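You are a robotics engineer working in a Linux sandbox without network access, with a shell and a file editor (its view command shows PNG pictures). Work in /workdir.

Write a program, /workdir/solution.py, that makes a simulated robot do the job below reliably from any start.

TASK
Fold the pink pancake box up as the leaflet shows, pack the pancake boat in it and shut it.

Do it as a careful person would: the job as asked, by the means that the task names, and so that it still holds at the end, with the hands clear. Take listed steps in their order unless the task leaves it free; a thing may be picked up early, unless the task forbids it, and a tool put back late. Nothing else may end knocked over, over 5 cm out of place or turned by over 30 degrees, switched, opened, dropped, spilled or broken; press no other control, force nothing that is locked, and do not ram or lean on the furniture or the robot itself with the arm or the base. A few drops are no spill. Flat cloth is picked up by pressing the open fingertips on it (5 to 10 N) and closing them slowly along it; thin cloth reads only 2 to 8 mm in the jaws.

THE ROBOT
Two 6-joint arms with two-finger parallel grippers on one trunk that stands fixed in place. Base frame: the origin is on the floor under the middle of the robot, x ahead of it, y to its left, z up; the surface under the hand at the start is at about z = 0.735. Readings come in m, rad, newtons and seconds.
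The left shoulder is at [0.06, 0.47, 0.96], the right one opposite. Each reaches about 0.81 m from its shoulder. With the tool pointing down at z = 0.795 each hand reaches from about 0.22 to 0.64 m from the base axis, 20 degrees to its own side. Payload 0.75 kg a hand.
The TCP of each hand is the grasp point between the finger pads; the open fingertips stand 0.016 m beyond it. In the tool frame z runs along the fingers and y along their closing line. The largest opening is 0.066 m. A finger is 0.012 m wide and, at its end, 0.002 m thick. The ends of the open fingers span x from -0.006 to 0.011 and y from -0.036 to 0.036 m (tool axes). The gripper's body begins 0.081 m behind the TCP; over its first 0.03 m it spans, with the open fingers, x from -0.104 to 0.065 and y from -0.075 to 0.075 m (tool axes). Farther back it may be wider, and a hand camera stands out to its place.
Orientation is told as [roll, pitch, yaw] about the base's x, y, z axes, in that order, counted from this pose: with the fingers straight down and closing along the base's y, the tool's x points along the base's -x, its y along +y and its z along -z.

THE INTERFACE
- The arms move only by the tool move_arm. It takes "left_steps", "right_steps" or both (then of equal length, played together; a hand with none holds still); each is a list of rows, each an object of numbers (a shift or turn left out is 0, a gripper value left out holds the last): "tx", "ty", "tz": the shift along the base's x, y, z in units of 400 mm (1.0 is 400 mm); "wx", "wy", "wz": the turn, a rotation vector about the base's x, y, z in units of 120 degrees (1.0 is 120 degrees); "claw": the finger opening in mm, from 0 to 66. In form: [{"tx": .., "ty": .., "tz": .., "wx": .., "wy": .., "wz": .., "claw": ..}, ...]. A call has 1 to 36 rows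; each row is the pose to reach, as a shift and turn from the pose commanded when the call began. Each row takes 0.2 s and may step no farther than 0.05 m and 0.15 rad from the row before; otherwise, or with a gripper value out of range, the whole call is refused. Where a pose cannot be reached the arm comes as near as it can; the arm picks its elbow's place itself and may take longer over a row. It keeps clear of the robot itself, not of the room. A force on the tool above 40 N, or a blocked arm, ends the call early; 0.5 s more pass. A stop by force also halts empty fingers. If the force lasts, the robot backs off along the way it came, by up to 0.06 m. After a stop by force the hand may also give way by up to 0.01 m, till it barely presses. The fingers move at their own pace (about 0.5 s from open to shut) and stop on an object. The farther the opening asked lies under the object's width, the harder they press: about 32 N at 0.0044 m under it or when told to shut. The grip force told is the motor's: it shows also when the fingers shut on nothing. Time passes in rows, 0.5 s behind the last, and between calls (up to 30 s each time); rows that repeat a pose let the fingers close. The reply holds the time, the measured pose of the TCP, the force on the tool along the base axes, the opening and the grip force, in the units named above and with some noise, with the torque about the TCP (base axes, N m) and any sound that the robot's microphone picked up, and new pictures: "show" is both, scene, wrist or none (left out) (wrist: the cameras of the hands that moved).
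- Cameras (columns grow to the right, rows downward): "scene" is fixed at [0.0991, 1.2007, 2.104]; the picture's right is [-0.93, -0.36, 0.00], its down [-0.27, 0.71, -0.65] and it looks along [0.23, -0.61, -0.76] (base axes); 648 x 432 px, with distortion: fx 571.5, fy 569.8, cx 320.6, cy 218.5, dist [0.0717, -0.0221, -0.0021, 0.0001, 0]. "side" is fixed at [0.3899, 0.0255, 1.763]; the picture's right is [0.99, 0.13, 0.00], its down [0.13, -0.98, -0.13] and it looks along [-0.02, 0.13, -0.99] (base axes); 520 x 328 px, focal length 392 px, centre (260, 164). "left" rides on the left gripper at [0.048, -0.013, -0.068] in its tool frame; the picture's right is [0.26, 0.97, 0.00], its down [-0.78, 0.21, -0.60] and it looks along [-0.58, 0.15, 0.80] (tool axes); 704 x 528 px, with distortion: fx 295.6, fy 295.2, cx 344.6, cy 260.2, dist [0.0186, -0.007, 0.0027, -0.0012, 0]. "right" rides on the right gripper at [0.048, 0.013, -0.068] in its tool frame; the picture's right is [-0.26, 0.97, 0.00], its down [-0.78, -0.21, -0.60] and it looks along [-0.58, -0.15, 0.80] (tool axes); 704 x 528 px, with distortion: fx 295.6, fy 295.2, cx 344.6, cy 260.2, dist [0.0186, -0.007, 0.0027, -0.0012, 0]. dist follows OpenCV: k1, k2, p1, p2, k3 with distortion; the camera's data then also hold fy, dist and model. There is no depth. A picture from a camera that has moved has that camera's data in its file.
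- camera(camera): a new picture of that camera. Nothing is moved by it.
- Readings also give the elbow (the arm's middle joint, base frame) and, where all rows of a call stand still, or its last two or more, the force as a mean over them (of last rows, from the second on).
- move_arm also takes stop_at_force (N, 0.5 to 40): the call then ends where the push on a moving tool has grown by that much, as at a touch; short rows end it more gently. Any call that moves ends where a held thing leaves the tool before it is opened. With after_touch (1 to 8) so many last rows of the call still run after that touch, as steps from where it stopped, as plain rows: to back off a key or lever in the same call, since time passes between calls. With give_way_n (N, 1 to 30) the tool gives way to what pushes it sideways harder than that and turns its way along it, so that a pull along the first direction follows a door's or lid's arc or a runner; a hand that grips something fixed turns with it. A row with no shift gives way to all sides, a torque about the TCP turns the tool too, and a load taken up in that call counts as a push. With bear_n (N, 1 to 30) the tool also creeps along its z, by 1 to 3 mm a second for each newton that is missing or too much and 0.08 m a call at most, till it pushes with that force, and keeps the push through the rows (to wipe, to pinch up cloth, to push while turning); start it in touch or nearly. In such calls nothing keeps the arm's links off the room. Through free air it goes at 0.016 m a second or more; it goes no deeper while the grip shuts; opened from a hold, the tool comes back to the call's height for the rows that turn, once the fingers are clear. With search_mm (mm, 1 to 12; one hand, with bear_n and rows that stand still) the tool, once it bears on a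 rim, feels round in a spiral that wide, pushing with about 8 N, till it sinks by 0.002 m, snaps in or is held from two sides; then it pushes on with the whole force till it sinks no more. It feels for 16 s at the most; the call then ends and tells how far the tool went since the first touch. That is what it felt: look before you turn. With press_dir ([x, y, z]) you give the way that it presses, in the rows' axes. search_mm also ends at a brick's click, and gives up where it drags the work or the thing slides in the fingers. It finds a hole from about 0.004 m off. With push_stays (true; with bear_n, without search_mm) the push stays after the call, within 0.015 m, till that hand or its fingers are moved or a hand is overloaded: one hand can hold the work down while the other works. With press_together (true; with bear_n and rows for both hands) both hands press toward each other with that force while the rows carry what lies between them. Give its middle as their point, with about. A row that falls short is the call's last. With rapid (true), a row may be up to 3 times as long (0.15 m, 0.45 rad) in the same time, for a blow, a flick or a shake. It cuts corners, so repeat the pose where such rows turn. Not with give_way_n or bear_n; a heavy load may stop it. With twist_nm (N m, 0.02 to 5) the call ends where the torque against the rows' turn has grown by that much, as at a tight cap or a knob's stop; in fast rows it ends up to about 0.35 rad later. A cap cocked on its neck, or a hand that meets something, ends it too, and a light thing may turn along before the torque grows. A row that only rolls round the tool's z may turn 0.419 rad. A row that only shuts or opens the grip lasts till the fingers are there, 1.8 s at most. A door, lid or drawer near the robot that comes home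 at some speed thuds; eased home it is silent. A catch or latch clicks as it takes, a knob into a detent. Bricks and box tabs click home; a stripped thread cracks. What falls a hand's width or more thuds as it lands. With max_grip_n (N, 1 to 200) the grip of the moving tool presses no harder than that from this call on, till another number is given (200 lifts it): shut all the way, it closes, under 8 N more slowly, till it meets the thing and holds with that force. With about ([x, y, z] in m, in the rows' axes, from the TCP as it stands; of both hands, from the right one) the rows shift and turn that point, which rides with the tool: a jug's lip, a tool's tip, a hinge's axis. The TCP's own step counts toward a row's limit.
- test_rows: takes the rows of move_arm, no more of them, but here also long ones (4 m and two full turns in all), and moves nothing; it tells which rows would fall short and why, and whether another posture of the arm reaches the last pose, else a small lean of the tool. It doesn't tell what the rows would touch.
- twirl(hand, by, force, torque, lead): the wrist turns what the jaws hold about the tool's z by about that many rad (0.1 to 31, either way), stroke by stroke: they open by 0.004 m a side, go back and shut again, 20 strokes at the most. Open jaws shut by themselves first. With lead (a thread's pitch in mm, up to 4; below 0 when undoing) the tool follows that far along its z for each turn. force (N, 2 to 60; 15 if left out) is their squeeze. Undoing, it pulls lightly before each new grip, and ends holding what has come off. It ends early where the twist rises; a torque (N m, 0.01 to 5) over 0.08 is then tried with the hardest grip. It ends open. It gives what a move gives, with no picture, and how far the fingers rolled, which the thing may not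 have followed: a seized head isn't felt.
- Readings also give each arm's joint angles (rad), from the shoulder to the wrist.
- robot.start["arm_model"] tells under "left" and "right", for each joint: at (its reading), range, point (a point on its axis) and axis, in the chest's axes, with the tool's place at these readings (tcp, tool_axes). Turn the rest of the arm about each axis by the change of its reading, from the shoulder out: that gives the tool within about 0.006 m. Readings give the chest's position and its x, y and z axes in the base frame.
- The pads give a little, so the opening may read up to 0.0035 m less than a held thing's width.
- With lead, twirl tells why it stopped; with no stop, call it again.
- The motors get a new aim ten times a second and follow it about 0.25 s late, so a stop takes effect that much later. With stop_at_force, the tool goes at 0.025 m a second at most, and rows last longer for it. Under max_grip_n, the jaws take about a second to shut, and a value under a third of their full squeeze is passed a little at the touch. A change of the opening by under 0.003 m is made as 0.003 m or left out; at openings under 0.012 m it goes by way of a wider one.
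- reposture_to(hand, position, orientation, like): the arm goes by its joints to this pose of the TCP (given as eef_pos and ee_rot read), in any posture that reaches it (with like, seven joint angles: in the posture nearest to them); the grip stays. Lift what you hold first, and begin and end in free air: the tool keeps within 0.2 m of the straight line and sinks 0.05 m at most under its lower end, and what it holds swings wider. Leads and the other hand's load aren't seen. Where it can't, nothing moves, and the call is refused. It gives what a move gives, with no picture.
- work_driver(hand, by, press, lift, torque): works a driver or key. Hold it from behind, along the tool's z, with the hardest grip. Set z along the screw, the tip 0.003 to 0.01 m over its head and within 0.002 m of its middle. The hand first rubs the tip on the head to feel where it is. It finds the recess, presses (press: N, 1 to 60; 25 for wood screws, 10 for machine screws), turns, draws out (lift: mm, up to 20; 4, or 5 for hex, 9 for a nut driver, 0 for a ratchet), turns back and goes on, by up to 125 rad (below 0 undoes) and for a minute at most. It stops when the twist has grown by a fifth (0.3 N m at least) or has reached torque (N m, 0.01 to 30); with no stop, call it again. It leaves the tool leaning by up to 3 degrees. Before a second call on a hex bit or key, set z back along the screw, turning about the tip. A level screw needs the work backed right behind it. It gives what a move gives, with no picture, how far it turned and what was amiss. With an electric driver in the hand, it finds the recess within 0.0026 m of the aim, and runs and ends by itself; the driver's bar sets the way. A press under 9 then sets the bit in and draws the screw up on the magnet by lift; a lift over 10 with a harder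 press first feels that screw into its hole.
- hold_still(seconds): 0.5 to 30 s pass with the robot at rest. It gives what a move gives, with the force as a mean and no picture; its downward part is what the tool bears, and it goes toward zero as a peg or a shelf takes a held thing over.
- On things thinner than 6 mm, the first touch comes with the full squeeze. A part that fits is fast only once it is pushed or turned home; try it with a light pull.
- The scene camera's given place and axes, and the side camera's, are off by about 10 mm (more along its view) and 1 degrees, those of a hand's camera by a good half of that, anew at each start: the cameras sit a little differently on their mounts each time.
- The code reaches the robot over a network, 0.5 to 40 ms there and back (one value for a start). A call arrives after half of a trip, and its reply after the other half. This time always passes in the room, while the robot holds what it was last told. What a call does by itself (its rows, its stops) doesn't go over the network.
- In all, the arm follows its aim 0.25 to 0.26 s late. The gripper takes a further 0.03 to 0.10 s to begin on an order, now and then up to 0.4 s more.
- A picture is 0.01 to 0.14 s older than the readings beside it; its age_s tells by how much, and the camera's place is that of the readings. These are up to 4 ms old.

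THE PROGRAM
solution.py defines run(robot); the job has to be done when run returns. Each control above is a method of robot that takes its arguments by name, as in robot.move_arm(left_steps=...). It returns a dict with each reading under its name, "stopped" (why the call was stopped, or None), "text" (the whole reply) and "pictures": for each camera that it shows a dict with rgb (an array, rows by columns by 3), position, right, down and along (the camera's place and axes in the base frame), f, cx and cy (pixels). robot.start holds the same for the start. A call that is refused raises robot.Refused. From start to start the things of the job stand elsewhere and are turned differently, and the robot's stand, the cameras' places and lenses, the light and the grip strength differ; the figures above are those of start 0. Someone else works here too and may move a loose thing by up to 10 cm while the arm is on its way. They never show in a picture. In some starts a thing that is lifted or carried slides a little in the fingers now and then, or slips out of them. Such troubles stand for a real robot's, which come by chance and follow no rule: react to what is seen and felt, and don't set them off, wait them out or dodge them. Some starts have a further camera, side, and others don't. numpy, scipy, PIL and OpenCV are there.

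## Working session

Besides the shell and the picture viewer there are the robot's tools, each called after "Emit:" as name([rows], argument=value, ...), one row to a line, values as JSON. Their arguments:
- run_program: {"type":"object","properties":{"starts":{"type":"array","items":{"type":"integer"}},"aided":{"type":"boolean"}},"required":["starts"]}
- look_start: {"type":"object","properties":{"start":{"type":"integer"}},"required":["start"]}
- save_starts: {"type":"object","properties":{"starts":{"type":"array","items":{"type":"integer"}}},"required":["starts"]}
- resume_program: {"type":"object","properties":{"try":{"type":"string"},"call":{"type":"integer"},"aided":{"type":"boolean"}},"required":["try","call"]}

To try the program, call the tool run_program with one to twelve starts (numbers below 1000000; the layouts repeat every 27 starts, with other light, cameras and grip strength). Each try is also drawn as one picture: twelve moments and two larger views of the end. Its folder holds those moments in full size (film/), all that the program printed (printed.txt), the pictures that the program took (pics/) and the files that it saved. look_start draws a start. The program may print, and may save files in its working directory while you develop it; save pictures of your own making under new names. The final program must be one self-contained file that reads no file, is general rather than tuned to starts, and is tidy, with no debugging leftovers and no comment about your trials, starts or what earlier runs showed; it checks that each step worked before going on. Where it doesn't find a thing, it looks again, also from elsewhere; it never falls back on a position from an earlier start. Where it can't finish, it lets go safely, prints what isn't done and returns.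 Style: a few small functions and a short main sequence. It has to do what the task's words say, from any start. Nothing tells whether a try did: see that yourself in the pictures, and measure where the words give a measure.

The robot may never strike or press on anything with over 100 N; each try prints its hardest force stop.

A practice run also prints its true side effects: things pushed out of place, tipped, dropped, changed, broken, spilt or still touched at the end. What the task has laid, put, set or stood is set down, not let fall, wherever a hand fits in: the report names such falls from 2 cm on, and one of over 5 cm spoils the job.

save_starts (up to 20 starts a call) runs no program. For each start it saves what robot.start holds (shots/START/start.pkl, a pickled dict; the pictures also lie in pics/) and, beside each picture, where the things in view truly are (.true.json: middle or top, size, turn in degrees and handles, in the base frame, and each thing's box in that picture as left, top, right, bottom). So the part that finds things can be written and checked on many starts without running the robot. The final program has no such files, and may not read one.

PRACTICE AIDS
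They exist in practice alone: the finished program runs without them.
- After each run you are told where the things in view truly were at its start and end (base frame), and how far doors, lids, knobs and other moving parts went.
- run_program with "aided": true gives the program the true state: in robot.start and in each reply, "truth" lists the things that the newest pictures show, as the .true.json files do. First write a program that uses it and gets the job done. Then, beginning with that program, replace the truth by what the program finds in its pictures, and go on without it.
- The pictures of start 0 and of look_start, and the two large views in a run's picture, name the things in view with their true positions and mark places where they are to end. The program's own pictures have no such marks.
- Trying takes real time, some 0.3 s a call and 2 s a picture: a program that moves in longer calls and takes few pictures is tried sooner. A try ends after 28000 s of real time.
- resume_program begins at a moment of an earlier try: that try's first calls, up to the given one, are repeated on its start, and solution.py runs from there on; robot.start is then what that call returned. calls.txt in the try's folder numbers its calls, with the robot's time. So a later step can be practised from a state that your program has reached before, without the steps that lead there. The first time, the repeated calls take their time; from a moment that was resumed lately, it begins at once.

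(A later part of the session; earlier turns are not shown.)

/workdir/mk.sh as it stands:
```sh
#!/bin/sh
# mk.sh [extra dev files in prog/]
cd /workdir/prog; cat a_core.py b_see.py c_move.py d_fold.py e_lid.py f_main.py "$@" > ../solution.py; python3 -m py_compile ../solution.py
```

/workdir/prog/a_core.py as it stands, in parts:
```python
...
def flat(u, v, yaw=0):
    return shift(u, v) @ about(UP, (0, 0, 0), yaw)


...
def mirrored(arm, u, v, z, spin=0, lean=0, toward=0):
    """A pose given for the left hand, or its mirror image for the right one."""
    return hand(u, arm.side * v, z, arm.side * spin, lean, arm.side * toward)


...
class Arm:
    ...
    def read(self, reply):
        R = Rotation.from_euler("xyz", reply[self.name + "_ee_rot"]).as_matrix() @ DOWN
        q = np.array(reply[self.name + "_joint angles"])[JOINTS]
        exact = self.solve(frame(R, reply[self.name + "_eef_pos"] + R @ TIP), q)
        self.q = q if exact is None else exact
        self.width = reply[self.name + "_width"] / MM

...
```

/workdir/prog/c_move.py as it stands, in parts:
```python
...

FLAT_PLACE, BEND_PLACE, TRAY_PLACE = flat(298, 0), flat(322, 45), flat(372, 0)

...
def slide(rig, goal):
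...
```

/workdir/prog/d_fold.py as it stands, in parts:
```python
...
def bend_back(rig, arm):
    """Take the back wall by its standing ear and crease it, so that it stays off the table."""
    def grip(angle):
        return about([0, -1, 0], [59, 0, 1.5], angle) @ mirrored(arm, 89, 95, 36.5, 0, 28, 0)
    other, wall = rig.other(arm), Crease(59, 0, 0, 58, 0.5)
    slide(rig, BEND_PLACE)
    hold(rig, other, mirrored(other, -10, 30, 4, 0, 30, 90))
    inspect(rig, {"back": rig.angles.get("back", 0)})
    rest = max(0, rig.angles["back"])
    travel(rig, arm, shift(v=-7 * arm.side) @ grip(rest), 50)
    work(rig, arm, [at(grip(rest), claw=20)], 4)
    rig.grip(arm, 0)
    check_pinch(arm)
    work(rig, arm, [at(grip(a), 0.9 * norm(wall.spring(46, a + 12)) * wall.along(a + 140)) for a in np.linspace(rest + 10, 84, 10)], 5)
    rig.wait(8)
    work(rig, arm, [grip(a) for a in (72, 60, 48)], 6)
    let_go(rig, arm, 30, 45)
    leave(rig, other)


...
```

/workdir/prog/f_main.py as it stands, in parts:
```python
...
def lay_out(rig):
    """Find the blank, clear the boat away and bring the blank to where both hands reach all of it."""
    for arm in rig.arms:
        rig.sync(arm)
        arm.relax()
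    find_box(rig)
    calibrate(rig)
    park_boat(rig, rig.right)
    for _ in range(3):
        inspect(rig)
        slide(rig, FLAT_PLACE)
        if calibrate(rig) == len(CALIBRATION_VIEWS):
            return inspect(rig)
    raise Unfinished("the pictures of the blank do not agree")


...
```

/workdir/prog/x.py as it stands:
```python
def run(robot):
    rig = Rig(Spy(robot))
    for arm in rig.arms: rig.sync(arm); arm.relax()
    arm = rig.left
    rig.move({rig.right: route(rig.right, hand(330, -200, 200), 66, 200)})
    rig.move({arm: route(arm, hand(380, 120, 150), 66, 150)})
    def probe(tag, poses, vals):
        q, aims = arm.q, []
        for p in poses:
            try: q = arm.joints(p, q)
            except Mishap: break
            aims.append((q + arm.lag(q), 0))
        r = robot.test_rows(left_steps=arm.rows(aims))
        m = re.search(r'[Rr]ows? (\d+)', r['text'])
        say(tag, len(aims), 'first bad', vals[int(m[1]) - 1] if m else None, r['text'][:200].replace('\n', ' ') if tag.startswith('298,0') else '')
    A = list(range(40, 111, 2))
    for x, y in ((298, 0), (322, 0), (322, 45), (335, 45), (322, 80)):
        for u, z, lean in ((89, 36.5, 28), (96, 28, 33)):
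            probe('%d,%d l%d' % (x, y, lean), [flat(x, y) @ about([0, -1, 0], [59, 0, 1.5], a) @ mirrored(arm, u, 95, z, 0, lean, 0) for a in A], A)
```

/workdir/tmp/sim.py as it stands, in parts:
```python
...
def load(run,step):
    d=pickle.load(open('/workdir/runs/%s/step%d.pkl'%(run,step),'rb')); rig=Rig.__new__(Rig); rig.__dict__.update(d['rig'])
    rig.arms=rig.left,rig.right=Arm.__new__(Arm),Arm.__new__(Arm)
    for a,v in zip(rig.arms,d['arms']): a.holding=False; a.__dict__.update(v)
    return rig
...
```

Emit:
run_program(starts=[0], aided=true)

```text
start 0: the program ran to its end; ended at 9 s after 14 calls; force stops 0; side effects: none; picture: runs/066_start0/film.png
truly, at the start (base frame, m): pink pancake box middle [0.329, 0.236, 0.736], turned -98.0 degrees; pancake boat middle [0.503, -0.078, 0.753], turned -80.0 degrees; pink pancake box inside top [0.333, 0.235, 0.738], turned -98.0 degrees; pink pancake box left wall top middle [0.352, 0.394, 0.736], turned to 0.0 degrees (shut 90.0, open 0.0); pink pancake box left inner wall middle [0.356, 0.426, 0.736], turned to 0.0 degrees (shut 90.0, open 0.0); pink pancake box left outer wall middle [0.347, 0.362, 0.736], turned to -0.0 degrees (shut 90.0, open 0.0); pink pancake box left front ear middle [0.26, 0.368, 0.736], turned to -0.0 degrees (shut 90.0, open 0.0); pink pancake box left back ear middle [0.432, 0.344, 0.736], turned to 0.0 degrees (shut 90.0, open 0.0); pink pancake box right inner wall middle [0.302, 0.046, 0.736], turned to 0.0 degrees (shut 90.0, open 0.0); pink pancake box front wall middle [0.242, 0.248, 0.736], turned to 0.0 degrees (shut 90.0, open 0.0); pink pancake box left lid wing middle [0.518, 0.319, 0.736], turned to 0.0 degrees (shut 90.0, open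 0.0); pink pancake box back wall middle [0.417, 0.224, 0.736], turned to -0.0 degrees (shut 90.0, open 0.0); pink pancake box right wall top middle [0.307, 0.078, 0.736], turned to 0.0 degrees (shut 90.0, open 0.0); pink pancake box right outer wall middle [0.311, 0.11, 0.736], turned to -0.0 degrees (shut 90.0, open 0.0); pink pancake box right front ear middle [0.227, 0.128, 0.736], turned to -0.0 degrees (shut 90.0, open 0.0); pink pancake box right back ear middle [0.398, 0.104, 0.736], turned to 0.0 degrees (shut 90.0, open 0.0)
truly, at the end (base frame, m): pink pancake box middle [0.329, 0.236, 0.736], turned -98.0 degrees; pancake boat middle [0.503, -0.078, 0.753], turned -80.0 degrees; pink pancake box inside top [0.333, 0.235, 0.738], turned -98.0 degrees; pink pancake box right back ear middle [0.398, 0.104, 0.736], turned to 0.0 degrees (shut 90.0, open 0.0); pink pancake box right outer wall middle [0.311, 0.11, 0.736], turned to -0.0 degrees (shut 90.0, open 0.0); pink pancake box right wall top middle [0.307, 0.078, 0.736], turned to 0.0 degrees (shut 90.0, open 0.0); pink pancake box right inner wall middle [0.302, 0.046, 0.736], turned to 0.0 degrees (shut 90.0, open 0.0); pink pancake box right lid wing middle [0.488, 0.104, 0.736], turned to 0.0 degrees (shut 90.0, open 0.0); pink pancake box back wall middle [0.417, 0.224, 0.736], turned to -0.0 degrees (shut 90.0, open 0.0); pink pancake box lid middle [0.502, 0.211, 0.736], turned to -0.0 degrees (shut 90.0, open 0.0); pink pancake box right front ear middle [0.227, 0.128, 0.736], turned to -0.0 degrees (shut 90.0, open 0.0); pink pancake box front wall middle [0.242, 0.248, 0.736], turned to 0.0 degrees (shut 90.0, open 0.0); pink pancake box tuck flap middle [0.584, 0.2, 0.736], turned to -0.0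 degrees (shut 90.0, open 0.0); pink pancake box left back ear middle [0.432, 0.344, 0.736], turned to 0.0 degrees (shut 90.0, open 0.0); pink pancake box left lid wing middle [0.518, 0.319, 0.736], turned to 0.0 degrees (shut 90.0, open 0.0); wooden crank knob middle [0.46, -0.39, 0.753], turned -90.0 degrees
truly, parts that move: pink pancake box left wall top turns from 90 (shut) to 0 (open) degrees: 0 at the start, 0 to 0 on the way, 0 at the end; pink pancake box left inner wall turns from 90 (shut) to 0 (open) degrees: 0 at the start, 0 to 0 on the way, 0 at the end; pink pancake box left outer wall turns from 90 (shut) to 0 (open) degrees: -0 at the start, -0 to -0 on the way, -0 at the end; pink pancake box left front ear turns from 90 (shut) to 0 (open) degrees: -0 at the start, -0 to -0 on the way, -0 at the end; pink pancake box left back ear turns from 90 (shut) to 0 (open) degrees: 0 at the start, 0 to 0 on the way, 0 at the end; pink pancake box right inner wall turns from 90 (shut) to 0 (open) degrees: 0 at the start, 0 to 0 on the way, 0 at the end; pink pancake box front wall turns from 90 (shut) to 0 (open) degrees: 0 at the start, 0 to 0 on the way, 0 at the end; pink pancake box left lid wing turns from 90 (shut) to 0 (open) degrees: 0 at the start, 0 to 0 on the way, 0 at the end
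```

```bash
cd /workdir; cat runs/066_start0/log.txt
```

```text
#4 8s 298,0 l28 36 first bad 86 left hand would fall short: row 24, 25, 26, 27, 28, 29, 30, 31, 32, 33, 34, 35, 36 (row 24: the arm would meet the robot's body; short by 0.004 m and 0.07 rad; no clear posture reaches the last pose f
#4 8s 298,0 l33 36 first bad 92 left hand would fall short: row 27, 28, 29, 30, 31, 32, 33, 34, 35, 36 (row 27: the arm would meet the robot's body; short by 0.004 m and 0.052 rad; no clear posture reaches the last pose from here; i
#4 8s 322,0 l28 36 first bad 90
#4 8s 322,0 l33 36 first bad 96
#4 8s 322,45 l28 36 first bad 90
#4 8s 322,45 l33 36 first bad 96
#4 8s 335,45 l28 36 first bad 92
#4 8s 335,45 l33 36 first bad 100
#4 8s 322,80 l28 33 first bad 90
#4 8s 322,80 l33 36 first bad 96
```

```bash
cd /workdir; python3 - <<'E'
import json,glob,numpy as np
for s in range(27):
    T={x['name']:x for f in glob.glob(f'/workdir/shots/{s}/pics/*.true.json') for x in json.load(open(f))['things']}
    print(s,'; '.join('%s %s %s %s'%(n[:14],np.int32(np.array(t.get('centre',t.get('top')))[:2]*1000),np.int32(np.array(t.get('size',[0]))*1000),t.get('yaw')) for n,t in T.items() if not n.startswith('pink') and not n.startswith('pancake')))
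E
ls tmp/*.py | tr '\n' ' '
```

```text
0 
1 
2 
3 
4 
5 
6 
7 
8 
9 
10 
11 
12 
13 
14 
15 
16 
17 beater jar [ 485 -695] [100 100 112] -90.0; wooden crank k [ 460 -590] [25 25 36] -90.0
18 beater jar [ 485 -595] [100 100 112] -90.0; wooden crank k [ 460 -490] [25 25 36] -90.0; beater whisk [ 585 -411] [ 40  40 140] -90.0; jar seal [ 623 -600] [107 107  12] -90.0; whisk rack [ 585 -445] [136  76 130] -90.0
19 
20 
21 beater jar [ 585 -495] [100 100 112] -90.0; wooden crank k [ 560 -390] [25 25 36] -90.0; beater whisk [ 685 -379] [ 40  40 140] -90.0
22 
23 
24 
25 
26 
tmp/all.py tmp/cam.py tmp/col.py tmp/dry.py tmp/ev.py tmp/f1.py tmp/f2.py tmp/find.py tmp/fit.py tmp/ik.py tmp/k1.py tmp/k2.py tmp/k3.py tmp/l1.py tmp/l2.py tmp/l3.py tmp/l4.py tmp/l5.py tmp/l6.py tmp/lay.py tmp/marg.py tmp/mont.py tmp/off.py tmp/ov.py tmp/plot.py tmp/r1.py tmp/s1.py tmp/sim.py tmp/sm.py tmp/t.py tmp/t1.py tmp/top.py tmp/v1.py 
```

View /workdir/start0/pics/000_side.png

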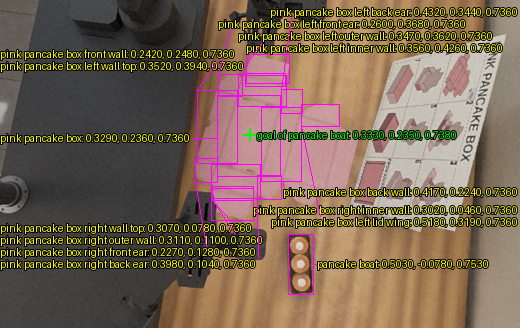

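```bash
cd /workdir; python3 - <<'E'
import re
p='prog/c_move.py'; s=open(p).read()
s=s.replace("FLAT_PLACE, BEND_PLACE, TRAY_PLACE = flat(298, 0), flat(322, 45), flat(372, 0)","FLAT_PLACE, TRAY_PLACE = flat(298, 42), flat(372, 0)"); open(p,'w').write(s)
p='prog/d_fold.py'; s=open(p).read()
s=s.replace("slide(rig, BEND_PLACE)","slide(rig, FLAT_PLACE)").replace("mirrored(arm, 89, 95, 36.5, 0, 28, 0)","mirrored(arm, 89, 95, 36.5, 0, 41, 0)"); open(p,'w').write(s)
E
BOX=3 HANDS=12 python3 tmp/dry.py 0 10 13
```

```text
The boat is packed and the box is shut.
0 899s lay_out/calibrate l q5 14 ; park_boat/take_boat r limit 3 q2; take_boat/grip r limit 3 q2; park_boat/carry r limit 4 q2; lay_out/calibrate r q5 16 ; fold_tray/bend_back l limit 4 q2; bend_back/grip l limit 6 q2; slide/drag l box -3 knuckle@[62 84 68]; fold_tray/fold_front_ear l q5 15 ; fold_tray/fold_front_ear hands 8 Lhousing/Rhousing@[-103   -6  170]; fold_front_ear/let_go l q5 15 ; fold_tray/fold_front_ear r q5 15 ; fold_front_ear/let_go r q5 15 ; fold_side/hold_back l box 1 knuckle@[-38  90  58]; fold_side/set_lid_back l box 1 knuckle@[-38  90  58]; fold_side/set_lid_back r box -17 knuckle@[ 60 -35 226]; lift_side/prise l box 1 knuckle@[-38  90  58]; fold_side/lift_side l box 1 knuckle@[-38  90  58]; fold_side/roll_side r box -10 knuckle@[ -17 -199   66]; fold_side/roll_side r q5 16 ; fold_side/let_go l box 1 knuckle@[-38  90  58]; fold_side/roll_side l box -10 knuckle@[-17 199  66]; fold_side/roll_side l q5 16 ; shut/lower_lid l box -16 knuckle@[-81  23 119]; shut/lower_lid l stand 2 ; lower_lid/leave l box -14 knuckle@[-81  23 119]
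The boat is packed and the box is shut.
10 873s lay_out/calibrate r q5 16 ; lay_out/calibrate l q5 14 ; fold_tray/bend_back l limit 5 q2; slide/drag l box -6 knuckle@[62 84 68]; fold_tray/fold_front_ear l q5 15 ; fold_tray/fold_front_ear hands 8 Lhousing/Rhousing@[-103   -6  170]; fold_front_ear/let_go l q5 15 ; fold_tray/fold_front_ear r q5 15 ; fold_front_ear/let_go r q5 15 ; fold_side/hold_back l box 1 knuckle@[-38  90  58]; fold_side/set_lid_back l box 1 knuckle@[-38  90  58]; fold_side/set_lid_back r box -17 knuckle@[ 60 -35 226]; lift_side/prise l box 1 knuckle@[-38  90  58]; fold_side/lift_side l box 1 knuckle@[-38  90  58]; fold_side/roll_side r box -10 knuckle@[ -17 -199   66]; fold_side/roll_side r q5 16 ; fold_side/let_go l box 1 knuckle@[-38  90  58]; fold_side/roll_side l box -10 knuckle@[-17 199  66]; fold_side/roll_side l q5 16 ; shut/lower_lid l box -16 knuckle@[-81  23 119]; shut/lower_lid l stand 2 ; lower_lid/leave l box -14 knuckle@[-81  23 119]
The boat is packed and the box is shut.
13 896s lay_out/calibrate l q5 14 ; park_boat/take_boat r limit 5 q2; take_boat/grip r limit 5 q2; lay_out/calibrate r q5 16 ; fold_tray/bend_back l limit 5 q2; slide/drag l box -4 knuckle@[62 84 68]; fold_tray/fold_front_ear l q5 15 ; fold_tray/fold_front_ear hands 8 Lhousing/Rhousing@[-103   -6  170]; fold_front_ear/let_go l q5 15 ; fold_tray/fold_front_ear r q5 15 ; fold_front_ear/let_go r q5 15 ; fold_side/hold_back l box 1 knuckle@[-38  90  58]; fold_side/set_lid_back l box 1 knuckle@[-38  90  58]; fold_side/set_lid_back r box -17 knuckle@[ 60 -35 226]; lift_side/prise l box 1 knuckle@[-38  90  58]; fold_side/lift_side l box 1 knuckle@[-38  90  58]; fold_side/roll_side r box -10 knuckle@[ -17 -199   66]; fold_side/roll_side r q5 16 ; fold_side/let_go l box 1 knuckle@[-38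  90  58]; fold_side/roll_side l box -10 knuckle@[-17 199  66]; fold_side/roll_side l q5 16 ; shut/lower_lid l box -16 knuckle@[-81  23 119]; shut/lower_lid l stand 2 ; lower_lid/leave l box -14 knuckle@[-81  23 119]
```

```bash
cd /workdir; sed -i 's/flat(298, 42), flat(372, 0)/flat(298, 46), flat(372, 0)/' prog/c_move.py; sed -i 's/mirrored(arm, 89, 95, 36.5, 0, 41, 0)/mirrored(arm, 89, 95, 36.5, 0, 39, 0)/' prog/d_fold.py; BOX=-30 HANDS=0 python3 tmp/dry.py 10 | tr ';' '\n' | grep -v q5; : > prog/x.py; ./mk.sh z_dev.py
```

```text
The boat is packed and the box is shut.
 shut/lower_lid l stand 2 
```

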